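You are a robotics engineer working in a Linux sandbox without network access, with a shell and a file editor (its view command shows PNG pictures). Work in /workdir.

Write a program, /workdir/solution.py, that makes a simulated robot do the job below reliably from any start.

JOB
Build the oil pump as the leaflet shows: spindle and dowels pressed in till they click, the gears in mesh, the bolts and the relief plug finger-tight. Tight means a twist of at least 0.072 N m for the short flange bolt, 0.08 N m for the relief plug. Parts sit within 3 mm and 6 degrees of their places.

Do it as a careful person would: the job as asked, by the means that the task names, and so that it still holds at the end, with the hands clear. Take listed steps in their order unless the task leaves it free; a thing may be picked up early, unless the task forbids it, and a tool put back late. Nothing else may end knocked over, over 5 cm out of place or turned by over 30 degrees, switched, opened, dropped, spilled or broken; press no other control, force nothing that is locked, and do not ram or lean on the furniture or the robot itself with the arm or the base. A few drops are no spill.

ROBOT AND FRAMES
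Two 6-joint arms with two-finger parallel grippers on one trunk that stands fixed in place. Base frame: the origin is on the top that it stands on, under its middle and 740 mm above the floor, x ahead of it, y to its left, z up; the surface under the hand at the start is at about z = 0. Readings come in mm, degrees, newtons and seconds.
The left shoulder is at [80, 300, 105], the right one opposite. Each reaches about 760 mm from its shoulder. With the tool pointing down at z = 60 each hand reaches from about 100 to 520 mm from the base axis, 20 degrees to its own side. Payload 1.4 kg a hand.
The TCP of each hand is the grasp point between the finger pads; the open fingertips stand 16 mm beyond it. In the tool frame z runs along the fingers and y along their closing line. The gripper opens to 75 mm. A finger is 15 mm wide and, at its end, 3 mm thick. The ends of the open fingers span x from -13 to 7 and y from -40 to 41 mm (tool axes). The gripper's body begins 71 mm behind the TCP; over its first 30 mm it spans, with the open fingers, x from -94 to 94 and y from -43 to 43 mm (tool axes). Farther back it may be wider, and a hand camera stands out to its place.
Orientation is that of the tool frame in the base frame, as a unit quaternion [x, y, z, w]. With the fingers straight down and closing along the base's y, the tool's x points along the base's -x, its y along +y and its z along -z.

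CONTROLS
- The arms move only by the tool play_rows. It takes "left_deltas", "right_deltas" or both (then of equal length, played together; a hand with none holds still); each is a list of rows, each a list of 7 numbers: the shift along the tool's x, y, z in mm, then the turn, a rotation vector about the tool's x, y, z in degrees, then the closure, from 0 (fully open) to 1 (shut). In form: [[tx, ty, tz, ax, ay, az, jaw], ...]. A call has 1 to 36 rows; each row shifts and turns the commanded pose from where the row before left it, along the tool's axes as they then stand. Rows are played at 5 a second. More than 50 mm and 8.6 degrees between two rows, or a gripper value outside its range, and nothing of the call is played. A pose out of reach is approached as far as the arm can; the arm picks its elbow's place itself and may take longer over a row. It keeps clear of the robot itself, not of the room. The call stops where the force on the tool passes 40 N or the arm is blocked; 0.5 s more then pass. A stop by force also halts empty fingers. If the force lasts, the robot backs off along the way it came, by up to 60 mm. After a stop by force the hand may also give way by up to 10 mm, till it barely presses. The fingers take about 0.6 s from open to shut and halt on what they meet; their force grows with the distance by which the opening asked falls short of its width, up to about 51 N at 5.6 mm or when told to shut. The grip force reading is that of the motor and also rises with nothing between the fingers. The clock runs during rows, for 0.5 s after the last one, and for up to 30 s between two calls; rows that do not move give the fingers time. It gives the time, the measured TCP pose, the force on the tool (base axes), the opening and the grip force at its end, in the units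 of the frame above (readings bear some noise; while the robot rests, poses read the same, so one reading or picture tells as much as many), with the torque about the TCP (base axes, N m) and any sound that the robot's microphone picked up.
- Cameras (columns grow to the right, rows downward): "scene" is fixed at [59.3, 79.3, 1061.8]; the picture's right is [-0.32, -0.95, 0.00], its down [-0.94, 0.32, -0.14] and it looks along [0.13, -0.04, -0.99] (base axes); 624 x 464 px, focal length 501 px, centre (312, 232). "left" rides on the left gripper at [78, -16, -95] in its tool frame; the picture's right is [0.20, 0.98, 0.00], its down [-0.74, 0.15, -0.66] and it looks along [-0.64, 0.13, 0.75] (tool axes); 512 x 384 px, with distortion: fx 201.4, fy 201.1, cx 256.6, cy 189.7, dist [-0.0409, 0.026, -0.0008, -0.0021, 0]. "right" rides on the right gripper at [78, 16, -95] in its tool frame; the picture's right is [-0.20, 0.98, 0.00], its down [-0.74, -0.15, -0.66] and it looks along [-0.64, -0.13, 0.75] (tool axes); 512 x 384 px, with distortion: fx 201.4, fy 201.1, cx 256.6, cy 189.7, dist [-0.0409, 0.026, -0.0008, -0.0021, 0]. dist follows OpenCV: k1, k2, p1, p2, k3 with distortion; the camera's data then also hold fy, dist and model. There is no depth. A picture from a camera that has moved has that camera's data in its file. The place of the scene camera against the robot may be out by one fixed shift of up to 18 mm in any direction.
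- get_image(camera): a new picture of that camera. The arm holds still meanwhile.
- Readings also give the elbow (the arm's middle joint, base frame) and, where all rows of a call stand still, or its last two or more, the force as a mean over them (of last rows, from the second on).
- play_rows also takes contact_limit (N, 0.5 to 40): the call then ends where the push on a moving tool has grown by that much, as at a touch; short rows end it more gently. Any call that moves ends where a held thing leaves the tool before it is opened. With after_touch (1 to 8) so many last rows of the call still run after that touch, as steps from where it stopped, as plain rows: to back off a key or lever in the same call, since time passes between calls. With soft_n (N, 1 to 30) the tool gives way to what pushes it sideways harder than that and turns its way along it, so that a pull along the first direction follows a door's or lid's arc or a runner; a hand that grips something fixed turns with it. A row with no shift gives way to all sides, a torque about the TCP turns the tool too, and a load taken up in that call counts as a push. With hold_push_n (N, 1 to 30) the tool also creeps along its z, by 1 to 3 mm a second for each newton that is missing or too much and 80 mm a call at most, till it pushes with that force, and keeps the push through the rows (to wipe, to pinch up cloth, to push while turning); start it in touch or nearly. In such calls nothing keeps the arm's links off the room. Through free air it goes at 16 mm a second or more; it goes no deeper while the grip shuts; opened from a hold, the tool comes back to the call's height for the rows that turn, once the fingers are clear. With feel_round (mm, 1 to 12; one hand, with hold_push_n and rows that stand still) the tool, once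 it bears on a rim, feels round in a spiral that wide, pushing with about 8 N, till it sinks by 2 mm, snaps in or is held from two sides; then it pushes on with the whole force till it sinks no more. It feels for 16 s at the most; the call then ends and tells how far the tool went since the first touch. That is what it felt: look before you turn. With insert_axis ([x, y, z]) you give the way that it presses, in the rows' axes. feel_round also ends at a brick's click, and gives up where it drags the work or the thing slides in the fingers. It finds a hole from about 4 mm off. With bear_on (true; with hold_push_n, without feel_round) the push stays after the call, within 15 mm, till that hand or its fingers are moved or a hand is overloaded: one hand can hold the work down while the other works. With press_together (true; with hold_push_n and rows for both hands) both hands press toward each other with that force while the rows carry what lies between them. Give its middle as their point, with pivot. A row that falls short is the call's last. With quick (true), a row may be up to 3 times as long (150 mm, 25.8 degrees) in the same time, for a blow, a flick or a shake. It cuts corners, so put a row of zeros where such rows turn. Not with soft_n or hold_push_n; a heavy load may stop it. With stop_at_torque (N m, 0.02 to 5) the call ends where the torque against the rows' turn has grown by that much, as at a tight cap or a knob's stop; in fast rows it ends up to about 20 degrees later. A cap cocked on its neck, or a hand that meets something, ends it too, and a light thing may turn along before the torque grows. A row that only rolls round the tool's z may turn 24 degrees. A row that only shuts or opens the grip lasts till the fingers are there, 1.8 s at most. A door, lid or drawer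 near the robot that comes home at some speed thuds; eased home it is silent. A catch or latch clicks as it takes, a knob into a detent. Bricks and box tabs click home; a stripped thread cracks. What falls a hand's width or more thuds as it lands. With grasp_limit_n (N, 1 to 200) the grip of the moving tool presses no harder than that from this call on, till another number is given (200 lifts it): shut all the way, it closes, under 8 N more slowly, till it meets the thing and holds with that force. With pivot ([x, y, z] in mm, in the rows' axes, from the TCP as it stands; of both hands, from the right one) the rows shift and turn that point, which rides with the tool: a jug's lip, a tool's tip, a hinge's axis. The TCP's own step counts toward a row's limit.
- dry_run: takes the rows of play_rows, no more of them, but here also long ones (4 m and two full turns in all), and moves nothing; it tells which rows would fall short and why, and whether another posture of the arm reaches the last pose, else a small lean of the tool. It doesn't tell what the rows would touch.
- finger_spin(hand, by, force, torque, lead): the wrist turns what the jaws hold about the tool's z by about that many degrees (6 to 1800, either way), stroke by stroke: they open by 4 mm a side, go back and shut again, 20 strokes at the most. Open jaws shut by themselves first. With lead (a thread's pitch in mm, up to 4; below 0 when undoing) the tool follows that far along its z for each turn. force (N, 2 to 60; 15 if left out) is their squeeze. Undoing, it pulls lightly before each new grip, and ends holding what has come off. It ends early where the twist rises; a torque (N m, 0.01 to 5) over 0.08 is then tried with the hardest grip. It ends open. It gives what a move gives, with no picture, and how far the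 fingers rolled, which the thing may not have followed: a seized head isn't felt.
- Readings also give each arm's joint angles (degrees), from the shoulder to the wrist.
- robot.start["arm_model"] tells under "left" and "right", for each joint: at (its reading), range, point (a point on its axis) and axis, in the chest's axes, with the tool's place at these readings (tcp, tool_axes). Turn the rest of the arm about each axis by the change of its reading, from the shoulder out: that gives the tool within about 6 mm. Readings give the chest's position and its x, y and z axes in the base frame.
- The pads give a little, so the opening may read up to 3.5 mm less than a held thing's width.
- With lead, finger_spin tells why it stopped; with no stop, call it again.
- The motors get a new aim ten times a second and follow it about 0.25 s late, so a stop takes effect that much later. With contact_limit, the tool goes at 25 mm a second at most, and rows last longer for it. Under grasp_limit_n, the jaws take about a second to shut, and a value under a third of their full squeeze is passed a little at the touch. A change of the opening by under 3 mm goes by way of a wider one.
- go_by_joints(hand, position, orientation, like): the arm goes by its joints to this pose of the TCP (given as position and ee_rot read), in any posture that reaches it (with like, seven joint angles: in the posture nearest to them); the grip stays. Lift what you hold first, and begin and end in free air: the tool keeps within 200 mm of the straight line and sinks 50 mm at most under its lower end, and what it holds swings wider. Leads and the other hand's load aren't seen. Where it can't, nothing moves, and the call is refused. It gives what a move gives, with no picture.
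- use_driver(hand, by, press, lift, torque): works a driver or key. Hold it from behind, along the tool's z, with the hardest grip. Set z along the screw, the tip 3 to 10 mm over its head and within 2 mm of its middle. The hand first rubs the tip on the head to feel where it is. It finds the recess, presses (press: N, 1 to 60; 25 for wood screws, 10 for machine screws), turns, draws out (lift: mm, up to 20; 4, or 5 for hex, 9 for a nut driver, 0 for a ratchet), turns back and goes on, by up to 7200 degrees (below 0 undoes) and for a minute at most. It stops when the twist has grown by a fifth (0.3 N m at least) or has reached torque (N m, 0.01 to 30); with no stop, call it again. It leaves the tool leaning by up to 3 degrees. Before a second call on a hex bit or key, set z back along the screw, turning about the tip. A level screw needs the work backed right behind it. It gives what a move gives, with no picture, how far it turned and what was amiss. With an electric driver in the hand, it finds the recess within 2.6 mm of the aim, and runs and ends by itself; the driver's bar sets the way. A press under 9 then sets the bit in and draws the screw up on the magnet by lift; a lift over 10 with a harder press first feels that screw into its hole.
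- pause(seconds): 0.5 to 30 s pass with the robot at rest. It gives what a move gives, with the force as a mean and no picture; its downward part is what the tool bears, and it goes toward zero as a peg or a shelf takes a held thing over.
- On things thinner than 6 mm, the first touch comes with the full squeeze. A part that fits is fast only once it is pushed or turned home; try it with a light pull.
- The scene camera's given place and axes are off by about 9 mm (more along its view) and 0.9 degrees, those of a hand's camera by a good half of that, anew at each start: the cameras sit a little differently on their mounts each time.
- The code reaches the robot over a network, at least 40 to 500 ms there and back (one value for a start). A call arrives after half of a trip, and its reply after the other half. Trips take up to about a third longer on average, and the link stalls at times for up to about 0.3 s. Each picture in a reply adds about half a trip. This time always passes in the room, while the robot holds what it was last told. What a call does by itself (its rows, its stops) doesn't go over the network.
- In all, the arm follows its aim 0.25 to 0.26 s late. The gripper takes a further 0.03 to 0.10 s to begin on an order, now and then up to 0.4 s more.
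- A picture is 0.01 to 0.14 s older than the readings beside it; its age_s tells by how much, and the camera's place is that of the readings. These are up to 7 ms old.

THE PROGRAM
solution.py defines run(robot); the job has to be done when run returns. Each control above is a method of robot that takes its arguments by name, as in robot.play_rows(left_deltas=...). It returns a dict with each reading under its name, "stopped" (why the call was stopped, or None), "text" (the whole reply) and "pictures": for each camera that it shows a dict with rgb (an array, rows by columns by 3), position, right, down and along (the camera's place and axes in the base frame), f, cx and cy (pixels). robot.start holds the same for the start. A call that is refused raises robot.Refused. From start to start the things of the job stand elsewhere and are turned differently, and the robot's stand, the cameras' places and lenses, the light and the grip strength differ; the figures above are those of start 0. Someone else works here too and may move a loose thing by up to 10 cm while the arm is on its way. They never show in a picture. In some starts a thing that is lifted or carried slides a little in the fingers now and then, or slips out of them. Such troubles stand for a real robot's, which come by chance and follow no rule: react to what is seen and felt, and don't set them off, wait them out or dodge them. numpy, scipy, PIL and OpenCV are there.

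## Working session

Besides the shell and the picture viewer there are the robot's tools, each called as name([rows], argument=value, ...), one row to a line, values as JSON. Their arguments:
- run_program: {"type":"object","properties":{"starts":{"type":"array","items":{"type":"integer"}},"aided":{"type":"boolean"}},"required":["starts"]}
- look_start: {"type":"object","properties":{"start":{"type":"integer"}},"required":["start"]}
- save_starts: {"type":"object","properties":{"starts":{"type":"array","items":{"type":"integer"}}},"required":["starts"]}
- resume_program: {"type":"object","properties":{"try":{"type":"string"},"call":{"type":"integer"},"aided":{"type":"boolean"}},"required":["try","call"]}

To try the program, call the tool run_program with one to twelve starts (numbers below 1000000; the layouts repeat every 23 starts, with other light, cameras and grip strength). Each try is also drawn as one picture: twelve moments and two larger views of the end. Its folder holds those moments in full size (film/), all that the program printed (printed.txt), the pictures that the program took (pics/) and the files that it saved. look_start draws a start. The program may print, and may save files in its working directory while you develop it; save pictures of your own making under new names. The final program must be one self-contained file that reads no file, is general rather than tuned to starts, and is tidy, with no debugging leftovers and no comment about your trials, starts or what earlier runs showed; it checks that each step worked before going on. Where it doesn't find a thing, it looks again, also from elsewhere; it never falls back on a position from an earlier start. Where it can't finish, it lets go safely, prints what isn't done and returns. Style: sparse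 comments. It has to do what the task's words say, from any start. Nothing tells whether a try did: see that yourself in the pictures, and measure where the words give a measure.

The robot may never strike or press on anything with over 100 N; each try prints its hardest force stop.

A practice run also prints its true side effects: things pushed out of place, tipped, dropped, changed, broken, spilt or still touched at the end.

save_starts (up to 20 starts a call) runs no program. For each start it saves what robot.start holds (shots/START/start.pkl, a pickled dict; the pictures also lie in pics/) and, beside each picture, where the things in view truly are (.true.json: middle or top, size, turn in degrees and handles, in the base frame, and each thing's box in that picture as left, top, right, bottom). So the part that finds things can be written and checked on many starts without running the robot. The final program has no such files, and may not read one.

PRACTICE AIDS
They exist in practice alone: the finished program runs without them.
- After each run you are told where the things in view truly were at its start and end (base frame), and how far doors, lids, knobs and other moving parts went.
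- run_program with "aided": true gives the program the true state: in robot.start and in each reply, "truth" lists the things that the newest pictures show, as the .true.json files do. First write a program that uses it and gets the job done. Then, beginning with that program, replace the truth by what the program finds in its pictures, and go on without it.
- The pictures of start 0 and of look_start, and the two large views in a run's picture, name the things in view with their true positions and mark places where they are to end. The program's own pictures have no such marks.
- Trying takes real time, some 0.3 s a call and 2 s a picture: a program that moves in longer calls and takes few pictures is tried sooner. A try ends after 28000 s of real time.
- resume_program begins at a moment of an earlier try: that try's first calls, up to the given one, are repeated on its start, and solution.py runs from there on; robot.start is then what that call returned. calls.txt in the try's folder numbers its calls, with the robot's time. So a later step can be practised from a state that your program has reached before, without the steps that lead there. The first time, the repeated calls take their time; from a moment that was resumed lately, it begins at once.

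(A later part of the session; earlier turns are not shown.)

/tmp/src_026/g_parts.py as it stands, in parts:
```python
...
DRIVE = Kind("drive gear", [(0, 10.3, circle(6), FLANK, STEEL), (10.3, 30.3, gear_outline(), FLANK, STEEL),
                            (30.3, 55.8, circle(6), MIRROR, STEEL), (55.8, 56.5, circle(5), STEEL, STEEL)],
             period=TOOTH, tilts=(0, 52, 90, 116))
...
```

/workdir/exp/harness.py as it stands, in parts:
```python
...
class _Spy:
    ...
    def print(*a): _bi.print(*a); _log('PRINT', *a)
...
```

run_program(starts=[47,48,49,51,58,59,60,61,63,65,66,68], aided=true)

```text
start 47: the program ran to its end; ended at 3389 s after 1361 calls; force stops 3, the hardest at 40 N; side effects: none; picture: runs/026_start47/film.png
truly, at the start (base frame, mm): oil pump body middle [197.0, -135.0, 25.0], turned 177.0 degrees; idler gear middle [191.0, 261.0, 10.0], turned 46.0 degrees; drive gear middle [317.0, -117.0, 28.0], turned 124.0 degrees; pump cover middle [385.0, -408.0, 8.0], turned 151.0 degrees; relief plunger middle [299.0, 54.0, 9.0], turned 19.0 degrees; idler spindle middle [302.0, 221.0, 20.0], turned -19.0 degrees; dowel middle [116.0, -1.0, 12.0], turned 102.0 degrees; dowel middle [92.0, 72.0, 12.0], turned -162.0 degrees; short flange bolt middle [241.0, -465.0, 18.0], turned 71.0 degrees; short flange bolt middle [95.0, -167.0, 18.0], turned 142.0 degrees; short flange bolt middle [161.0, 5.0, 18.0], turned -130.0 degrees; short flange bolt middle [258.0, -7.0, 18.0], turned -71.0 degrees; relief plug middle [226.0, -217.0, 18.0], turned 148.0 degrees; short bolt holder middle [215.0, -340.0, 11.0], turned -90.0 degrees; leaflet middle [528.0, -75.0, 133.0], turned -94.0 degrees; pump parts holder middle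 [220.0, 130.0, 7.0], turned -90.0 degrees
truly, at the end (base frame, mm): oil pump body middle [203.0, -134.0, 25.0], turned 180.0 degrees; idler gear middle [236.0, -132.0, 31.0], turned 175.0 degrees; drive gear middle [336.0, -23.0, 25.0], turned 19.0 degrees; pump cover middle [217.0, -197.0, 8.0], turned 176.0 degrees; relief plunger middle [144.0, -133.0, 17.0], turned 136.0 degrees; idler spindle middle [116.0, -43.0, 20.0], turned 78.0 degrees; dowel middle [178.0, -133.0, 35.0], turned -161.0 degrees; dowel middle [267.0, -134.0, 35.0], turned -169.0 degrees; short flange bolt middle [183.0, -154.0, 49.0], turned 138.0 degrees; short flange bolt middle [184.0, -114.0, 49.0], turned 90.0 degrees; short flange bolt middle [262.0, -114.0, 49.0], turned 21.0 degrees; short flange bolt middle [261.0, -154.0, 49.0], turned 135.0 degrees; relief plug middle [238.0, -240.0, 10.0], turned -122.0 degrees; short bolt holder middle [215.0, -340.0, 11.0], turned -90.0 degrees; pump parts holder middle [220.0, 130.0, 7.0], turned -90.0 degrees
dowel: it slipped from the fingers
dowel: the fingers missed it
dowel: stopped in row 9 (left hand): the force on the tool passed its limit at 40 N (the readings are from after the stop); the commanded pose is now the measured one
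dowel: stopped in row 9 (left hand): the force on the tool passed its limit at 40 N (the readings are from after the stop); the commanded pose is now the measured one
spindle: it slipped from the fingers
spindle: the right hand doesn't get to its place
spindle: the right hand doesn't get to its place
spindle: it is no longer where it was
spindle: the right hand doesn't get to its place
spindle: the fingers missed it
spindle: the fingers missed it
spindle: the right hand doesn't get to its place
spindle: stopped in row 1 (right hand): the held thing left the tool; the commanded pose is now the measured one
spindle: it is no longer where it was
idler gear: it slipped from the fingers
drive gear: it is no longer where it was
drive gear: stopped in row 1 (right hand): the force on the tool passed its limit at 40 N (the readings are from after the stop); the commanded pose is now the measured one
drive gear: it is no longer where it was
drive gear: the fingers missed it
drive gear: it is no longer where it was
cover: it slipped from the fingers
cover: no hand can take it where it is
cover: no hand can take it where it is
cover: no hand can take it where it is
cover: no hand can take it where it is
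cover: no hand can take it where it is
cover: no hand can take it where it is
cover: no hand can take it where it is
cover: no hand can take it where it is
cover: no hand can take it where it is
cover: no hand can take it where it is
cover: no hand can take it where it is
cover: no hand can take it where it is
cover: no hand can take it where it is
cover: no hand can take it where it is
cover: no hand can take it where it is
bolt: it slipped from the fingers
bolt: it slipped from the fingers
relief plug: the fingers missed it
relief plug: the fingers missed it
relief plug: the fingers missed it
relief plug: it slipped from the fingers
relief plug: the relief plug isn't to be seen
The pump is built.

start 48: the program ran to its end; ended at 1053 s after 626 calls; force stops 0; side effects: none; picture: runs/026_start48/film.png
truly, at the start (base frame, mm): oil pump body middle [376.0, 202.0, 25.0], turned 118.0 degrees; idler gear middle [409.0, 340.0, 10.0], turned -85.0 degrees; drive gear middle [185.0, 232.0, 28.0], turned 51.0 degrees; pump cover middle [396.0, 26.0, 8.0], turned -143.0 degrees; relief plunger middle [377.0, 485.0, 9.0], turned -81.0 degrees; idler spindle middle [243.0, 277.0, 20.0], turned 155.0 degrees; dowel middle [529.0, 534.0, 12.0], turned 77.0 degrees; short flange bolt middle [420.0, -69.0, 18.0], turned 63.0 degrees; short flange bolt middle [116.0, -94.0, 18.0], turned 102.0 degrees; short flange bolt middle [360.0, 347.0, 18.0], turned 128.0 degrees; short flange bolt middle [228.0, 137.0, 18.0], turned 180.0 degrees; relief plug middle [355.0, -69.0, 18.0], turned 92.0 degrees; leaflet middle [605.0, 238.0, 133.0], turned -87.0 degrees; pump parts holder middle [270.0, 480.0, 7.0], turned -90.0 degrees; short bolt holder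 middle [265.0, 10.0, 11.0], turned -90.0 degrees
truly, at the end (base frame, mm): oil pump body middle [377.0, 202.0, 25.0], turned 118.0 degrees; drive gear middle [379.0, 199.0, 32.0], turned -153.0 degrees; pump cover middle [386.0, 185.0, 42.0], turned 118.0 degrees; relief plunger middle [350.0, 254.0, 17.0], turned 59.0 degrees; dowel middle [407.0, 145.0, 35.0], turned -179.0 degrees; dowel middle [366.0, 224.0, 35.0], turned 49.0 degrees; short flange bolt middle [387.0, 141.0, 49.0], turned -43.0 degrees; short flange bolt middle [351.0, 210.0, 49.0], turned 58.0 degrees; short flange bolt middle [386.0, 229.0, 49.0], turned 65.0 degrees; short flange bolt middle [422.0, 159.0, 49.0], turned 18.0 degrees; relief plug middle [350.0, 254.0, 49.0], turned -82.0 degrees; pump parts holder middle [270.0, 480.0, 7.0], turned -90.0 degrees; shell holder middle [190.0, -860.0, 12.0], turned -90.0 degrees
dowel: it slipped from the fingers
cover: it slipped from the fingers
bolt: it slipped from the fingers
bolt: it slipped from the fingers
bolt: it slipped from the fingers
bolt: it slipped from the fingers
plunger: it slipped from the fingers
The pump is built.

start 49: the program ran to its end; ended at 1988 s after 1106 calls; force stops 0; side effects: none; picture: runs/026_start49/film.png
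truly, at the start (base frame, mm): oil pump body middle [333.0, 272.0, 25.0], turned -96.0 degrees; idler gear middle [308.0, 613.0, 10.0], turned 39.0 degrees; drive gear middle [157.0, 245.0, 28.0], turned 124.0 degrees; pump cover middle [388.0, -76.0, 8.0], turned -52.0 degrees; relief plunger middle [170.0, 338.0, 9.0], turned 178.0 degrees; idler spindle middle [270.0, 357.0, 20.0], turned -79.0 degrees; dowel middle [422.0, 527.0, 12.0], turned 110.0 degrees; short flange bolt middle [346.0, 140.0, 18.0], turned 30.0 degrees; short flange bolt middle [106.0, -18.0, 18.0], turned -101.0 degrees; short flange bolt middle [214.0, 315.0, 18.0], turned 14.0 degrees; short flange bolt middle [63.0, 134.0, 18.0], turned -9.0 degrees; relief plug middle [97.0, 47.0, 18.0], turned -164.0 degrees; pump parts holder middle [270.0, 480.0, 7.0], turned -90.0 degrees; leaflet middle [619.0, 146.0, 133.0], turned -95.0 degrees; short bolt holder middle [265.0, 10.0, 11.0], turned -90.0 degrees
truly, at the end (base frame, mm): oil pump body middle [333.0, 273.0, 25.0], turned -97.0 degrees; drive gear middle [334.0, 276.0, 32.0], turned 14.0 degrees; pump cover middle [335.0, 292.0, 42.0], turned -96.0 degrees; dowel middle [340.0, 336.0, 35.0], turned 124.0 degrees; dowel middle [330.0, 248.0, 35.0], turned -70.0 degrees; short flange bolt middle [320.0, 333.0, 49.0], turned -37.0 degrees; short flange bolt middle [351.0, 251.0, 49.0], turned -145.0 degrees; short flange bolt middle [360.0, 328.0, 49.0], turned 84.0 degrees; short flange bolt middle [311.0, 255.0, 49.0], turned 14.0 degrees; relief plug middle [215.0, -103.0, 10.0], turned -147.0 degrees; pump parts holder middle [270.0, 480.0, 7.0], turned -90.0 degrees; shell holder middle [190.0, -860.0, 12.0], turned -90.0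 degrees
dowel: it slipped from the fingers
idler gear: it slipped from the fingers
drive gear: it slipped from the fingers
cover: the fingers missed it
cover: it slipped from the fingers
bolt: it slipped from the fingers
bolt: it slipped from the fingers
bolt: it is no longer where it was
relief plug: it slipped from the fingers
relief plug: it is no longer where it was
relief plug: the relief plug isn't to be seen
relief plug: it is no longer where it was
The pump is built.

start 51: the program ran to its end; ended at 3153 s after 1446 calls; force stops 2, the hardest at 40 N; side effects: none; picture: runs/026_start51/film.png
truly, at the start (base frame, mm): oil pump body middle [236.0, 33.0, 25.0], turned 92.0 degrees; idler gear middle [305.0, 160.0, 10.0], turned 65.0 degrees; drive gear middle [358.0, 375.0, 28.0], turned -9.0 degrees; pump cover middle [340.0, -43.0, 8.0], turned -94.0 degrees; relief plunger middle [303.0, 75.0, 9.0], turned 176.0 degrees; idler spindle middle [72.0, 176.0, 6.0], turned 8.0 degrees; dowel middle [382.0, 129.0, 12.0], turned 101.0 degrees; dowel middle [175.0, 104.0, 12.0], turned -99.0 degrees; short flange bolt middle [80.0, -163.0, 18.0], turned 122.0 degrees; short flange bolt middle [252.0, -344.0, 18.0], turned -80.0 degrees; short flange bolt middle [364.0, -157.0, 18.0], turned 121.0 degrees; short flange bolt middle [177.0, -90.0, 18.0], turned -112.0 degrees; relief plug middle [155.0, 45.0, 18.0], turned -15.0 degrees; pump parts holder middle [270.0, 280.0, 7.0], turned -90.0 degrees; short bolt holder middle [265.0, -190.0, 11.0], turned -90.0 degrees; leaflet middle [621.0, -53.0, 133.0], turned -77.0 degrees
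truly, at the end (base frame, mm): oil pump body middle [237.0, 31.0, 25.0], turned 89.0 degrees; drive gear middle [237.0, 27.0, 32.0], turned 118.0 degrees; pump cover middle [237.0, 11.0, 42.0], turned 89.0 degrees; relief plunger middle [239.0, 89.0, 17.0], turned -73.0 degrees; idler spindle middle [70.0, 186.0, 6.0], turned 8.0 degrees; dowel middle [238.0, 56.0, 35.0], turned 60.0 degrees; dowel middle [416.0, 58.0, 5.0], turned 58.0 degrees; short flange bolt middle [218.0, 50.0, 49.0], turned 72.0 degrees; short flange bolt middle [74.0, -106.0, 7.0], turned -52.0 degrees; short flange bolt middle [216.0, -28.0, 49.0], turned 80.0 degrees; short flange bolt middle [256.0, -28.0, 49.0], turned 60.0 degrees; relief plug middle [238.0, 89.0, 49.0], turned -150.0 degrees; pump parts holder middle [270.0, 280.0, 7.0], turned -90.0 degrees; short bolt holder middle [265.0, -190.0, 11.0], turned -90.0 degrees
dowel: it slipped from the fingers
dowel: it doesn't click home
dowel: there is nothing under it
dowel: it doesn't click home
dowel: it slipped from the fingers
dowel: the fingers missed it
spindle: it is no longer where it was
spindle: the fingers missed it
spindle: the fingers missed it
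bolt: it slipped from the fingers
bolt: it slipped from the fingers
bolt: it slipped from the fingers
plunger: it slipped from the fingers
plunger: the left hand doesn't get to its place
plunger: the left hand doesn't get to its place
plunger: the left hand doesn't get to its place
plunger: stopped in row 9 (left hand): the force on the tool passed its limit at 40 N (the readings are from after the stop); the commanded pose is now the measured one
plunger: stopped in row 9 (left hand): the force on the tool passed its limit at 40 N (the readings are from after the stop); the commanded pose is now the measured one
plunger: it is no longer where it was
relief plug: it is no longer where it was
relief plug: it slipped from the fingers
The pump is built.

start 58: the program ran to its end; ended at 1232 s after 686 calls; force stops 0; side effects: none; picture: runs/026_start58/film.png
truly, at the start (base frame, mm): oil pump body middle [347.0, -142.0, 25.0], turned 23.0 degrees; idler gear middle [296.0, -15.0, 10.0], turned -119.0 degrees; drive gear middle [314.0, 345.0, 28.0], turned 137.0 degrees; pump cover middle [211.0, 12.0, 8.0], turned 102.0 degrees; relief plunger middle [404.0, 110.0, 9.0], turned 38.0 degrees; idler spindle middle [343.0, 9.0, 20.0], turned -6.0 degrees; dowel middle [188.0, -78.0, 12.0], turned -107.0 degrees; dowel middle [365.0, 115.0, 12.0], turned -178.0 degrees; short flange bolt middle [335.0, 42.0, 18.0], turned 177.0 degrees; short flange bolt middle [354.0, -57.0, 18.0], turned -141.0 degrees; short flange bolt middle [437.0, -19.0, 18.0], turned -127.0 degrees; short flange bolt middle [465.0, 39.0, 18.0], turned 57.0 degrees; relief plug middle [386.0, -258.0, 18.0], turned -59.0 degrees; short bolt holder middle [265.0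, -290.0, 11.0], turned -90.0 degrees; pump parts holder middle [270.0, 180.0, 7.0], turned -90.0 degrees; leaflet middle [627.0, -72.0, 133.0], turned -79.0 degrees
truly, at the end (base frame, mm): oil pump body middle [346.0, -141.0, 25.0], turned 24.0 degrees; idler gear middle [313.0, -156.0, 24.0], turned 164.0 degrees; drive gear middle [343.0, -143.0, 32.0], turned 5.0 degrees; pump cover middle [328.0, -149.0, 42.0], turned 24.0 degrees; idler spindle middle [313.0, -156.0, 23.0], turned -146.0 degrees; dowel middle [287.0, -168.0, 35.0], turned -140.0 degrees; dowel middle [368.0, -131.0, 36.0], turned 39.0 degrees; short flange bolt middle [355.0, -115.0, 49.0], turned 135.0 degrees; short flange bolt middle [301.0, -184.0, 49.0], turned 167.0 degrees; short flange bolt middle [284.0, -147.0, 49.0], turned -122.0 degrees; short flange bolt middle [372.0, -151.0, 49.0], turned -170.0 degrees; relief plug middle [399.0, -117.0, 49.0], turned 5.0 degrees; short bolt holder middle [265.0, -290.0, 11.0], turned -90.0 degrees; pump parts holder middle [270.0, 180.0, 7.0], turned -90.0 degrees
spindle: it slipped from the fingers
spindle: it is no longer where it was
spindle: it is no longer where it was
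idler gear: it slipped from the fingers
plunger: it slipped from the fingers
relief plug: it slipped from the fingers
The pump is built.

start 59: the program ran to its end; ended at 4553 s after 2420 calls; force stops 0; side effects: none; picture: runs/026_start59/film.png
truly, at the start (base frame, mm): oil pump body middle [115.0, 76.0, 25.0], turned -89.0 degrees; idler gear middle [414.0, 299.0, 10.0], turned 167.0 degrees; pump cover middle [334.0, 108.0, 8.0], turned -73.0 degrees; relief plunger middle [405.0, 196.0, 9.0], turned -49.0 degrees; idler spindle middle [516.0, 396.0, 20.0], turned -19.0 degrees; dowel middle [449.0, 168.0, 12.0], turned 82.0 degrees; dowel middle [350.0, 239.0, 12.0], turned -63.0 degrees; short flange bolt middle [335.0, -64.0, 18.0], turned 24.0 degrees; short flange bolt middle [196.0, 86.0, 18.0], turned -21.0 degrees; short flange bolt middle [220.0, 22.0, 18.0], turned 50.0 degrees; short flange bolt middle [177.0, -98.0, 18.0], turned 57.0 degrees; relief plug middle [354.0, -109.0, 18.0], turned -163.0 degrees; pump parts holder middle [270.0, 380.0, 7.0], turned -90.0 degrees; short bolt holder middle [265.0, -90.0, 11.0], turned -90.0 degrees; leaflet middle [616.0, 54.0, 133.0], turned -100.0 degrees
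truly, at the end (base frame, mm): oil pump body middle [112.0, 75.0, 25.0], turned -92.0 degrees; drive gear middle [213.0, 162.0, 18.0], turned 116.0 degrees; pump cover middle [111.0, 91.0, 48.0], turned -93.0 degrees; relief plunger middle [277.0, 357.0, 23.0], turned 104.0 degrees; dowel middle [115.0, -58.0, 12.0], turned 109.0 degrees; dowel middle [114.0, 139.0, 35.0], turned 98.0 degrees; short flange bolt middle [185.0, 87.0, 7.0], turned -127.0 degrees; short flange bolt middle [155.0, 125.0, 7.0], turned -4.0 degrees; short flange bolt middle [344.0, 324.0, 7.0], turned 20.0 degrees; short flange bolt middle [276.0, 295.0, 18.0], turned 146.0 degrees; relief plug middle [138.0, 2.0, 18.0], turned -49.0 degrees; pump parts holder middle [270.0, 380.0, 7.0], turned -90.0 degrees; short bolt holder middle [265.0, -90.0, 11.0], turned -90.0 degrees
dowel: it slipped from the fingers
dowel: it doesn't click home
dowel: it doesn't click home
dowel: there is nothing under it
spindle: it is no longer where it was
drive gear: it slipped from the fingers
drive gear: it is no longer where it was
drive gear: it slipped from the fingers
drive gear: it is no longer where it was
drive gear: it is no longer where it was
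cover: it slipped from the fingers
bolt: it slipped from the fingers
bolt: the pump body isn't where it was
bolt: the pump body isn't where it was
bolt: the pump body isn't where it was
bolt: the pump body isn't where it was
bolt: the pump body isn't where it was
bolt: the pump body isn't where it was
bolt: the pump body isn't where it was
bolt: the pump body isn't where it was
bolt: the pump body isn't where it was
bolt: the pump body isn't where it was
bolt: the pump body isn't where it was
bolt: the pump body isn't to be seen
bolt: the fingers missed it
bolt: the pump body isn't where it was
bolt: it is no longer where it was
plunger: the pump body isn't where it was
plunger: the pump body isn't where it was
plunger: the pump body isn't where it was
plunger: the plunger isn't to be seen
relief plug: the pump body isn't where it was
relief plug: the pump body isn't where it was
relief plug: the pump body isn't where it was
relief plug: the pump body isn't where it was
relief plug: the pump body isn't where it was
relief plug: the pump body isn't where it was
The pump is built.

start 60: the program ran to its end; ended at 2026 s after 986 calls; force stops 0; side effects: none; picture: runs/026_start60/film.png
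truly, at the start (base frame, mm): oil pump body middle [232.0, 103.0, 25.0], turned -4.0 degrees; idler gear middle [465.0, 517.0, 10.0], turned -65.0 degrees; drive gear middle [360.0, 337.0, 28.0], turned 73.0 degrees; pump cover middle [471.0, -48.0, 8.0], turned 164.0 degrees; relief plunger middle [167.0, 200.0, 9.0], turned 179.0 degrees; idler spindle middle [355.0, 123.0, 20.0], turned 93.0 degrees; dowel middle [130.0, 198.0, 12.0], turned 37.0 degrees; dowel middle [407.0, 269.0, 12.0], turned 10.0 degrees; short flange bolt middle [403.0, 225.0, 18.0], turned -97.0 degrees; short flange bolt middle [438.0, -162.0, 18.0], turned 179.0 degrees; short flange bolt middle [315.0, 0.0, 18.0], turned 17.0 degrees; short flange bolt middle [365.0, -151.0, 18.0], turned 166.0 degrees; relief plug middle [119.0, 67.0, 18.0], turned -61.0 degrees; leaflet middle [539.0, 242.0, 133.0], turned -93.0 degrees; pump parts holder middle [270.0, 380.0, 7.0], turned -90.0 degrees; short bolt holder middle [265.0, -90.0, 11.0], turned -90.0 degrees
truly, at the end (base frame, mm): oil pump body middle [231.0, 103.0, 25.0], turned -3.0 degrees; drive gear middle [367.0, 241.0, 18.0], turned 125.0 degrees; pump cover middle [212.0, 104.0, 42.0], turned -4.0 degrees; relief plunger middle [289.0, 100.0, 17.0], turned -102.0 degrees; dowel middle [167.0, 107.0, 35.0], turned -110.0 degrees; short flange bolt middle [249.0, 82.0, 49.0], turned 117.0 degrees; short flange bolt middle [174.0, 127.0, 49.0], turned 88.0 degrees; short flange bolt middle [172.0, 87.0, 49.0], turned -163.0 degrees; short flange bolt middle [252.0, 122.0, 49.0], turned -23.0 degrees; relief plug middle [290.0, 100.0, 49.0], turned -22.0 degrees; pump parts holder middle [269.0, 380.0, 7.0], turned -91.0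 degrees; short bolt holder middle [265.0, -90.0, 11.0], turned -90.0 degrees
dowel: it slipped from the fingers
dowel: the fingers missed it
dowel: the dowel isn't to be seen
dowel: the dowel isn't to be seen
idler gear: it slipped from the fingers
drive gear: it slipped from the fingers
drive gear: it is no longer where it was
drive gear: the drive gear isn't to be seen
drive gear: it is no longer where it was
cover: it slipped from the fingers
bolt: it slipped from the fingers
bolt: the fingers missed it
bolt: it slipped from the fingers
The pump is built.

start 61: the program ran to its end; ended at 1934 s after 850 calls; force stops 0; side effects: none; picture: runs/026_start61/film.png
truly, at the start (base frame, mm): oil pump body middle [368.0, 199.0, 25.0], turned -2.0 degrees; idler gear middle [216.0, 208.0, 10.0], turned 29.0 degrees; drive gear middle [408.0, 291.0, 28.0], turned -157.0 degrees; pump cover middle [165.0, 101.0, 8.0], turned -30.0 degrees; relief plunger middle [222.0, 516.0, 9.0], turned -130.0 degrees; idler spindle middle [391.0, 380.0, 20.0], turned 147.0 degrees; dowel middle [143.0, 239.0, 12.0], turned -179.0 degrees; dowel middle [138.0, 296.0, 12.0], turned -28.0 degrees; short flange bolt middle [409.0, -173.0, 18.0], turned -54.0 degrees; short flange bolt middle [320.0, 79.0, 18.0], turned 167.0 degrees; short flange bolt middle [441.0, 67.0, 18.0], turned -134.0 degrees; short flange bolt middle [267.0, 128.0, 18.0], turned 100.0 degrees; relief plug middle [257.0, -205.0, 18.0], turned -18.0 degrees; pump parts holder middle [270.0, 380.0, 7.0], turned -90.0 degrees; short bolt holder middle [265.0, -90.0, 11.0], turned -90.0 degrees; leaflet middle [612.0, 89.0, 133.0], turned -101.0 degrees
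truly, at the end (base frame, mm): oil pump body middle [369.0, 199.0, 25.0], turned -2.0 degrees; drive gear middle [365.0, 199.0, 32.0], turned -173.0 degrees; pump cover middle [349.0, 200.0, 42.0], turned -2.0 degrees; relief plunger middle [427.0, 197.0, 17.0], turned 118.0 degrees; dowel middle [305.0, 201.0, 35.0], turned 48.0 degrees; dowel middle [138.0, 296.0, 12.0], turned -28.0 degrees; short flange bolt middle [311.0, 221.0, 49.0], turned 178.0 degrees; short flange bolt middle [310.0, 181.0, 49.0], turned 58.0 degrees; short flange bolt middle [388.0, 178.0, 49.0], turned 18.0 degrees; short flange bolt middle [389.0, 218.0, 49.0], turned -12.0 degrees; relief plug middle [427.0, 197.0, 49.0], turned 98.0 degrees; pump parts holder middle [270.0, 380.0, 7.0], turned -90.0 degrees; short bolt holder middle [273.0, -84.0, 11.0], turned -90.0 degrees
dowel: the dowel isn't to be seen
dowel: the dowel isn't to be seen
dowel: the dowel isn't to be seen
spindle: it slipped from the fingers
drive gear: it slipped from the fingers
drive gear: the fingers missed it
bolt: it slipped from the fingers
plunger: it slipped from the fingers
relief plug: it slipped from the fingers
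The pump is built.

start 63: the program ran to its end; ended at 2351 s after 1257 calls; force stops 0; side effects: op pins was pushed out of place; picture: runs/026_start63/film.png
truly, at the start (base frame, mm): oil pump body middle [359.0, -33.0, 25.0], turned 44.0 degrees; idler gear middle [385.0, 130.0, 10.0], turned -50.0 degrees; drive gear middle [174.0, 270.0, 28.0], turned 65.0 degrees; pump cover middle [424.0, -267.0, 8.0], turned -4.0 degrees; relief plunger middle [286.0, 250.0, 9.0], turned -144.0 degrees; idler spindle middle [434.0, 199.0, 20.0], turned 148.0 degrees; dowel middle [331.0, 268.0, 12.0], turned 0.0 degrees; dowel middle [28.0, 88.0, 12.0], turned 22.0 degrees; short flange bolt middle [403.0, -134.0, 18.0], turned -38.0 degrees; short flange bolt middle [242.0, -149.0, 18.0], turned 80.0 degrees; short flange bolt middle [218.0, -52.0, 18.0], turned -71.0 degrees; short flange bolt middle [241.0, -110.0, 18.0], turned -117.0 degrees; relief plug middle [316.0, -179.0, 18.0], turned -56.0 degrees; short bolt holder middle [265.0, -340.0, 11.0], turned -90.0 degrees; pump parts holder middle [270.0, 130.0, 7.0], turned -90.0 degrees; leaflet middle [618.0, -66.0, 133.0], turned -85.0 degrees
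truly, at the end (base frame, mm): oil pump body middle [130.0, 67.0, 25.0], turned 35.0 degrees; drive gear middle [126.0, 65.0, 32.0], turned -178.0 degrees; pump cover middle [113.0, 56.0, 42.0], turned 35.0 degrees; dowel middle [108.0, -79.0, 12.0], turned -30.0 degrees; short flange bolt middle [134.0, 95.0, 48.0], turned 21.0 degrees; short flange bolt middle [70.0, 51.0, 49.0], turned -4.0 degrees; short flange bolt middle [93.0, 18.0, 50.0], turned -101.0 degrees; short flange bolt middle [229.0, -118.0, 7.0], turned -69.0 degrees; relief plug middle [178.0, 100.0, 49.0], turned 175.0 degrees; short bolt holder middle [265.0, -340.0, 11.0], turned -90.0 degrees; pump parts holder middle [171.0, 206.0, 7.0], turned -162.0 degrees
dowel: it slipped from the fingers
dowel: it slipped from the fingers
dowel: the left hand doesn't get to its place
dowel: it doesn't click home
dowel: it doesn't click home
drive gear: it slipped from the fingers
cover: it slipped from the fingers
bolt: it slipped from the fingers
bolt: the right hand doesn't get to its place
bolt: the right hand doesn't get to its place
bolt: the right hand doesn't get to its place
bolt: the right hand doesn't get to its place
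bolt: the right hand doesn't get to its place
bolt: the right hand doesn't get to its place
bolt: the right hand doesn't get to its place
bolt: the right hand doesn't get to its place
bolt: the right hand doesn't get to its place
bolt: the right hand doesn't get to its place
bolt: the right hand doesn't get to its place
bolt: the right hand doesn't get to its place
bolt: the right hand doesn't get to its place
bolt: the right hand doesn't get to its place
bolt: the right hand doesn't get to its place
bolt: it is no longer where it was
bolt: it slipped from the fingers
bolt: it slipped from the fingers
bolt: it slipped from the fingers
bolt: the right hand doesn't get to its place
bolt: the right hand doesn't get to its place
bolt: the right hand doesn't get to its place
bolt: the right hand doesn't get to its place
bolt: the right hand doesn't get to its place
bolt: the right hand doesn't get to its place
bolt: the right hand doesn't get to its place
bolt: the right hand doesn't get to its place
bolt: the right hand doesn't get to its place
bolt: the right hand doesn't get to its place
bolt: the right hand doesn't get to its place
bolt: the right hand doesn't get to its place
bolt: the right hand doesn't get to its place
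bolt: the right hand doesn't get to its place
plunger: the right hand doesn't get to its place
plunger: it slipped from the fingers
plunger: the pump body isn't where it was
The pump is built.

start 65: the program ran to its end; ended at 1161 s after 569 calls; force stops 0; side effects: none; picture: runs/026_start65/film.png
truly, at the start (base frame, mm): oil pump body middle [127.0, -73.0, 25.0], turned -57.0 degrees; idler gear middle [278.0, -229.0, 10.0], turned 73.0 degrees; drive gear middle [429.0, -112.0, 28.0], turned 162.0 degrees; pump cover middle [388.0, -355.0, 8.0], turned -97.0 degrees; relief plunger middle [405.0, -22.0, 9.0], turned 137.0 degrees; idler spindle middle [198.0, 78.0, 20.0], turned 137.0 degrees; dowel middle [454.0, 13.0, 12.0], turned 62.0 degrees; short flange bolt middle [363.0, -261.0, 18.0], turned -121.0 degrees; short flange bolt middle [245.0, -46.0, 18.0], turned -46.0 degrees; short flange bolt middle [225.0, -271.0, 18.0], turned -26.0 degrees; short flange bolt middle [151.0, -279.0, 18.0], turned -49.0 degrees; short bolt holder middle [265.0, -390.0, 11.0], turned -90.0 degrees; leaflet middle [634.0, -208.0, 133.0], turned -88.0 degrees; pump parts holder middle [270.0, 80.0, 7.0], turned -90.0 degrees; red bench bin middle [690.0, 330.0, 38.0], turned -88.0 degrees
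truly, at the end (base frame, mm): oil pump body middle [167.0, -74.0, 25.0], turned -58.0 degrees; drive gear middle [165.0, -70.0, 32.0], turned 101.0 degrees; pump cover middle [157.0, -57.0, 42.0], turned -58.0 degrees; relief plunger middle [198.0, -123.0, 17.0], turned 138.0 degrees; dowel middle [180.0, -95.0, 35.0], turned -65.0 degrees; dowel middle [133.0, -19.0, 35.0], turned 85.0 degrees; short flange bolt middle [194.0, -80.0, 49.0], turned 152.0 degrees; short flange bolt middle [153.0, -14.0, 49.0], turned 123.0 degrees; short flange bolt middle [119.0, -35.0, 49.0], turned -108.0 degrees; short flange bolt middle [160.0, -101.0, 49.0], turned -54.0 degrees; relief plug middle [198.0, -123.0, 49.0], turned -107.0 degrees; short bolt holder middle [265.0, -390.0, 11.0], turned -90.0 degrees; pump parts holder middle [270.0, 80.0, 7.0], turned -90.0 degrees
bolt: it slipped from the fingers
bolt: it slipped from the fingers
bolt: it slipped from the fingers
plunger: it slipped from the fingers
The pump is built.

start 66: the program ran to its end; ended at 1613 s after 806 calls; force stops 0; side effects: none; picture: runs/026_start66/film.png
truly, at the start (base frame, mm): oil pump body middle [368.0, -82.0, 25.0], turned -60.0 degrees; idler gear middle [385.0, 145.0, 10.0], turned -44.0 degrees; drive gear middle [460.0, 240.0, 28.0], turned -103.0 degrees; pump cover middle [384.0, -350.0, 8.0], turned -131.0 degrees; relief plunger middle [89.0, 56.0, 9.0], turned -30.0 degrees; idler spindle middle [253.0, 14.0, 20.0], turned 69.0 degrees; dowel middle [119.0, 147.0, 12.0], turned -111.0 degrees; dowel middle [278.0, 308.0, 12.0], turned 45.0 degrees; short flange bolt middle [133.0, 8.0, 18.0], turned 33.0 degrees; short flange bolt middle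 [395.0, 48.0, 18.0], turned 62.0 degrees; short flange bolt middle [207.0, -108.0, 18.0], turned -132.0 degrees; short flange bolt middle [179.0, -59.0, 18.0], turned 140.0 degrees; relief plug middle [256.0, -126.0, 18.0], turned 91.0 degrees; short bolt holder middle [265.0, -290.0, 11.0], turned -90.0 degrees; pump parts holder middle [270.0, 180.0, 7.0], turned -90.0 degrees; leaflet middle [598.0, -31.0, 133.0], turned -96.0 degrees
truly, at the end (base frame, mm): oil pump body middle [350.0, -78.0, 25.0], turned -60.0 degrees; drive gear middle [407.0, 245.0, 18.0], turned -93.0 degrees; pump cover middle [340.0, -61.0, 42.0], turned -60.0 degrees; relief plunger middle [379.0, -128.0, 17.0], turned -57.0 degrees; short flange bolt middle [377.0, -85.0, 49.0], turned -111.0 degrees; short flange bolt middle [338.0, -17.0, 49.0], turned 85.0 degrees; short flange bolt middle [303.0, -37.0, 49.0], turned 60.0 degrees; short flange bolt middle [342.0, -104.0, 49.0], turned -71.0 degrees; relief plug middle [378.0, -128.0, 49.0], turned 0.0 degrees; short bolt holder middle [265.0, -290.0, 11.0], turned -90.0 degrees; pump parts holder middle [270.0, 180.0, 7.0], turned -90.0 degrees
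spindle: it slipped from the fingers
spindle: the fingers missed it
spindle: the fingers missed it
drive gear: it is no longer where it was
drive gear: the drive gear isn't to be seen
drive gear: the fingers missed it
bolt: it slipped from the fingers
bolt: it slipped from the fingers
bolt: it slipped from the fingers
The pump is built.

start 68: the program ran to its end; ended at 2267 s after 1087 calls; force stops 0; side effects: none; picture: runs/026_start68/film.png
truly, at the start (base frame, mm): oil pump body middle [207.0, -172.0, 25.0], turned 115.0 degrees; idler gear middle [378.0, 156.0, 10.0], turned -83.0 degrees; drive gear middle [310.0, 186.0, 28.0], turned 106.0 degrees; pump cover middle [355.0, -279.0, 8.0], turned 90.0 degrees; relief plunger middle [360.0, 269.0, 9.0], turned 62.0 degrees; idler spindle middle [98.0, 26.0, 20.0], turned -48.0 degrees; dowel middle [403.0, 102.0, 12.0], turned 150.0 degrees; dowel middle [359.0, 44.0, 12.0], turned -133.0 degrees; short flange bolt middle [352.0, -112.0, 18.0], turned -139.0 degrees; short flange bolt middle [93.0, -88.0, 18.0], turned -20.0 degrees; short flange bolt middle [218.0, -46.0, 18.0], turned 89.0 degrees; short flange bolt middle [239.0, -479.0, 18.0], turned -153.0 degrees; relief plug middle [302.0, -85.0, 18.0], turned 117.0 degrees; leaflet middle [550.0, -183.0, 133.0], turned -88.0 degrees; short bolt holder middle [215.0, -340.0, 11.0], turned -90.0 degrees; pump parts holder middle [220.0, 130.0, 7.0], turned -90.0 degrees
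truly, at the end (base frame, mm): oil pump body middle [204.0, -173.0, 25.0], turned 117.0 degrees; drive gear middle [272.0, 215.0, 19.0], turned -179.0 degrees; pump cover middle [213.0, -190.0, 42.0], turned 117.0 degrees; relief plunger middle [177.0, -121.0, 17.0], turned -16.0 degrees; idler spindle middle [127.0, 16.0, 6.0], turned -109.0 degrees; dowel middle [233.0, -230.0, 35.0], turned 25.0 degrees; short flange bolt middle [213.0, -147.0, 49.0], turned -64.0 degrees; short flange bolt middle [213.0, -234.0, 49.0], turned -73.0 degrees; short flange bolt middle [249.0, -216.0, 49.0], turned -113.0 degrees; short flange bolt middle [178.0, -165.0, 49.0], turned -103.0 degrees; relief plug middle [178.0, -121.0, 49.0], turned 37.0 degrees; short bolt holder middle [215.0, -340.0, 11.0], turned -90.0 degrees; pump parts holder middle [220.0, 130.0, 7.0], turned -90.0 degrees
dowel: it slipped from the fingers
dowel: the fingers missed it
dowel: the dowel isn't to be seen
dowel: the dowel isn't to be seen
spindle: it slipped from the fingers
spindle: it is no longer where it was
spindle: it is no longer where it was
spindle: it is no longer where it was
spindle: the fingers missed it
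idler gear: it slipped from the fingers
drive gear: it is no longer where it was
drive gear: the fingers missed it
drive gear: the drive gear isn't to be seen
bolt: it slipped from the fingers
The pump is built.
```

```bash
cd /workdir
cat > tools/ev.py <<'E'
import sys,re
run,step=sys.argv[1],int(sys.argv[2]);lim=int(sys.argv[3]) if len(sys.argv)>3 else 40;cur=-1;out=[];last=None;n=0;t=''
name=['dowel','dowel','spindle','idler','drive','cover','bolt','bolt','bolt','bolt','plunger','plug'][step]
for l in open(f'/workdir/runs/{run}/out.txt'):
    l=l.rstrip()
    if l.startswith('=== STEP'): cur=int(l.split()[2])
    if cur!=step: continue
    if re.match(r'  \d',l):
        n=l.split()[0];m=re.findall(r'(?:%s|body)\([^)]*\)'%name,l)
        if m: last=' '.join(m)
        if 'INJ' in l: out.append(n+' DROP')
    elif l.startswith(('PRINT',' . choose_grasp',' . set_down',' . confirm','> insert',' . find_stray',' . pick_up')):
        if last: out.append('   T '+last);last=None
        l=re.sub(r'\.\d+','',l)
        m=re.match(r' \. choose_grasp .*-> \[(\d+) .*?(<.*?>\??) (\w+) (<.*?>) (\d+) (\w+)',l)
        if m: l='G c%s %s %s %s o%s %s'%m.groups()
        s=n+' '+l[:110].replace('PRINT ','').replace(name+':','')
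        if l.startswith(' . find_stray'): s=n+' stray'
        if l.startswith('> insert'): s=n+' insert'
        out.append(s)
print('## %s step %d: '%(run,step)+' | '.join(x.strip() for x in out[:lim]))
E
for d in runs/026_*; do echo $d $(awk '/^=== STEP/{s=$3} /INJECTED/{printf "d%s ",s} /GAVE UP/{printf "FAIL%s ",s} /CRASH/{printf "CRASH "}' $d/out.txt); done; cut -c1-200 /tmp/moved.txt | grep -v "^[0-9]" | sort | uniq -c; grep -o "^.. L[0-9]*\|FAILED.*" /tmp/moved.txt | tr '\n' ' '
```

```text
runs/026_start47 d0 d2 FAIL2 d3 FAIL4 d5 FAIL5 d6 d8 d11 FAIL11
runs/026_start48 d0 d5 d6 d7 d8 d9 d10
runs/026_start49 d1 d3 d4 d5 d8 d9 d11 FAIL11
runs/026_start51 d0 FAIL0 d1 FAIL2 d6 d7 d8 FAIL9 d10 d11
runs/026_start58 d2 d3 d10 d11
runs/026_start59 d1 FAIL1 d4 FAIL4 d5 d6 FAIL6 d7 FAIL7 FAIL8 d9 FAIL9 FAIL10 FAIL11
runs/026_start60 d0 FAIL1 d3 d4 FAIL4 d5 d7 d9
runs/026_start61 FAIL1 d2 d4 d7 d10 d11
runs/026_start63 d0 d1 FAIL1 d4 d5 d6 FAIL6 d8 d9 FAIL9 d10
runs/026_start65 d6 d8 d9 d10
runs/026_start66 d2 FAIL4 d6 d7 d9
runs/026_start68 d1 FAIL1 d2 FAIL2 d3 FAIL4 d9
```

```bash
cd /workdir/tools && pkill -f t5.py; wc /tmp/moved.txt; for a in "47 4" "59 4" "60 4" "66 4" "68 4" "61 4" "47 11" "49 11"; do set -- $a; python3 ev.py 026_start$1 $2 16; done
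```

```text
0 0 0 /tmp/moved.txtTraceback (most recent call last):
  File "/workdir/tools/ev.py", line 17, in <module>
    s=n+' '+l[:110].replace('PRINT ','').replace(name+':','')
      ~^~~~
TypeError: unsupported operand type(s) for +: 'int' and 'str'
Traceback (most recent call last):
  File "/workdir/tools/ev.py", line 17, in <module>
    s=n+' '+l[:110].replace('PRINT ','').replace(name+':','')
      ~^~~~
TypeError: unsupported operand type(s) for +: 'int' and 'str'
Traceback (most recent call last):
  File "/workdir/tools/ev.py", line 17, in <module>
    s=n+' '+l[:110].replace('PRINT ','').replace(name+':','')
      ~^~~~
TypeError: unsupported operand type(s) for +: 'int' and 'str'
Traceback (most recent call last):
  File "/workdir/tools/ev.py", line 17, in <module>
    s=n+' '+l[:110].replace('PRINT ','').replace(name+':','')
      ~^~~~
TypeError: unsupported operand type(s) for +: 'int' and 'str'
Traceback (most recent call last):
  File "/workdir/tools/ev.py", line 17, in <module>
    s=n+' '+l[:110].replace('PRINT ','').replace(name+':','')
      ~^~~~
TypeError: unsupported operand type(s) for +: 'int' and 'str'
Traceback (most recent call last):
  File "/workdir/tools/ev.py", line 17, in <module>
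    s=n+' '+l[:110].replace('PRINT ','').replace(name+':','')
      ~^~~~
TypeError: unsupported operand type(s) for +: 'int' and 'str'
Traceback (most recent call last):
  File "/workdir/tools/ev.py", line 17, in <module>
    s=n+' '+l[:110].replace('PRINT ','').replace(name+':','')
      ~^~~~
TypeError: unsupported operand type(s) for +: 'int' and 'str'
Traceback (most recent call last):
  File "/workdir/tools/ev.py", line 17, in <module>
    s=n+' '+l[:110].replace('PRINT ','').replace(name+':','')
      ~^~~~
TypeError: unsupported operand type(s) for +: 'int' and 'str'
```

```bash
cd /workdir/tools && sed -i "s/;n=0;/;n='';/" ev.py; for a in "47 4" "59 4" "60 4" "66 4" "68 4" "61 4" "47 11" "49 11"; do set -- $a; python3 ev.py 026_start$1 $2 16; done
```

```text
## 026_start47 step 4: . choose_grasp drive gear [drive gear<311 -113 0 y4 t0>] -> [-0 drive gear<311 -113 0 y4 t0> right <312 -114 | 524 drive gear: it is no longer where it was | 533 G c302 <264 -138 19 y-43 t90> right <300 -172 31 y-43 t0> o34 hold | 536 G c303 <266 -131 19 y-49 t90> right <296 -166 31 y130 t0> o34 hold | T drive(298,-158 z-6..42 y-140 t90) | 544 drive gear: stopped in row 1 (right hand): the force on the tool passed its limit at 40 N (the readings | T drive(294,-162 z46..96 y-144 t92) | 545 G c300 <266 -131 19 y-49 t90> right <296 -166 31 y130 t0> o34 hold | T drive(294,-163 z-6..42 y-140 t90) | 548 G c300 <262 -138 19 y-41 t90> right <296 -168 31 y138 t0> o34 hold | T drive(295,-166 z66..115 y-133 t90) | 555  . pick_up drive gear -> right (2s) | T drive(336,-23 z-13..62 y19 t40) | 570  . set_down right drive gear -> None (1s) | 570 G c37 <316 -33 8 y45 t52> left <348 -1 47 y45 t30> o34 hold | 577 drive gear: it is no longer where it was
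## 026_start59 step 4: . choose_grasp drive gear [drive gear<261 512 0 y16 t0>] -> [-1 drive gear<261 512 0 y16 t0> left <260 510 58 | 522  . choose_grasp drive gear [drive gear<261 512 0 y17 t0>] -> [-1 drive gear<261 512 0 y17 t0> left <260 511 58 | T drive(267,517 z72..129 y177 t1) | 529  . pick_up drive gear -> left (0s) | T drive(179,190 z76..133 y51 t0) | 532 insert | 537 DROP | T drive(116,76 z7..83 y48 t34) | 539 drive gear: it slipped from the fingers | 548  . confirm drive gear [  ] -> False (0s) | 548 stray | 548 G c54 <109 78 22 y-89 t0>? left <108 80 55 y120 t0> o59 PINCH | T drive(117,75 z57..133 y48 t35) | 555  . pick_up drive gear -> left (0s) | T drive(222,160 z-14..64 y124 t40) | 564  . set_down left drive gear -> None (0s)
## 026_start60 step 4: G c0 <373 332 0 y-7 t0> left <373 334 58 y82 t0> o34 hold | 402  . choose_grasp drive gear [drive gear<374 333 0 y-6 t0>] -> [-1 drive gear<374 333 0 y-6 t0> left <374 335 58 | T drive(358,335 z71..128 y73 t1) | 407  . pick_up drive gear -> left (0s) | 409 DROP | T drive(368,239 z-8..44 y124 t90) | 411 drive gear: it slipped from the fingers | 420 G c135 <405 253 19 y-143 t90> left <360 219 28 y-143 t30> o34 hold | 423 drive gear: it is no longer where it was | 432 stray | 475 stray | 484 stray | 514 stray | 538 stray | 538 drive gear: the drive gear isn't to be seen | 590 G c148 <410 247 19 y-152 t90> right <359 220 26 y-152 t44> o34 hold
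## 026_start66 step 4: G c13 <464 252 0 y18 t0> left <463 251 58 y-116 t0> o34 hold | T drive(407,245 z-4..40 y-93 t90) | 271 drive gear: it is no longer where it was | 280 stray | 330 stray | 361 stray | 393 stray | 393 drive gear: the drive gear isn't to be seen | 448 stray | 479 G c145 <552 631 19 y-154 t90> left <500 606 26 y-154 t44> o34 hold | 482 G c144 <558 628 19 y-154 t90> left <506 603 26 y-154 t44> o34 hold | 489 drive gear: the fingers missed it | 489 GAVE UP drive gear
## 026_start68 step 4: G c20 <305 186 0 y26 t0> left <304 193 56 y101 t20> o34 hold | 624 drive gear: it is no longer where it was | 633 stray | 680 stray | 710 G c31 <282 233 8 y-148 t52> left <247 211 49 y32 t30> o34 hold | 713 G c28 <279 229 8 y-140 t52> left <247 202 49 y39 t30> o34 hold | 720 drive gear: the fingers missed it | 730 stray | 776 stray | 807 stray | 841 stray | 841 drive gear: the drive gear isn't to be seen | 841 GAVE UP drive gear
## 026_start61 step 4: . choose_grasp drive gear [drive gear<394 294 0 y1 t0>] -> [-0 drive gear<394 294 0 y1 t0> left <394 296 58 y | 439  . choose_grasp drive gear [drive gear<395 294 0 y2 t0>] -> [-1 drive gear<395 294 0 y2 t0> left <396 296 58 y | T drive(410,291 z72..129 y-157 t1) | 445  . pick_up drive gear -> left (0s) | 447 DROP | T drive(342,299 z-6..42 y-110 t90) | 449 drive gear: it slipped from the fingers | 458 stray | 485 stray | 485 G c54 <200 69 40 y-57 t64>? right <190 85 39 y-57 t0> o60 PINCH | 494 drive gear: the fingers missed it | 508 G c132 <365 301 19 y172 t90> left <310 308 28 y172 t30> o34 hold | 511 G c130 <362 295 19 y166 t90> left <308 308 28 y166 t30> o34 hold | T drive(302,311 z65..114 y-106 t89) | 516  . pick_up drive gear -> left (1s) | T drive(443,19 z0..57 y48 t0)
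## 026_start47 step 11: G c26 <220 -213 0 y84 t0> right <218 -213 44 y174 t0> o46 hold | 1137 G c26 <217 -210 0 y63 t0> right <215 -209 44 y153 t0> o46 hold | T plug(238,-240 z-8..29 y-122 t76) | 1144 relief  the fingers missed it | 1154 stray | 1154 G c39 <175 -150 40 y-97 t76>? left <172 -168 55 y82 t9> o45 PINCH | 1164 relief  the fingers missed it | 1176 stray | 1176 G c39 <182 -159 40 y-74 t76>? right <187 -178 55 y105 t0> o45 PINCH | 1183 relief  the fingers missed it | 1193 stray | 1221 stray | 1221 G c39 <242 -165 34 y39 t0>? left <240 -165 67 y-140 t4> o45 PINCH | T body(202,-134 z0..67 y180 t7) | 1227  . pick_up relief plug -> left (0s) | 1229 DROP
## 026_start49 step 11: G c52 <102 48 0 y17 t0> left <100 49 44 y152 t0> o46 hold | 886 G c47 <104 48 0 y16 t0> left <102 48 44 y166 t0> o46 hold | T plug(97,47 z72..109 y-164 t1) | 892  . pick_up relief plug -> left (0s) | 894 DROP | T plug(215,-103 z-10..31 y-147 t76) | 896 relief  it slipped from the fingers | 905 stray | 916 G c149 <210 -89 6 y-43 t76> right <232 -110 21 y136 t44> o46 hold | 919 relief  it is no longer where it was | 928 stray | 978 stray | 987 stray | 1020 stray | 1031 stray | 1052 stray
```

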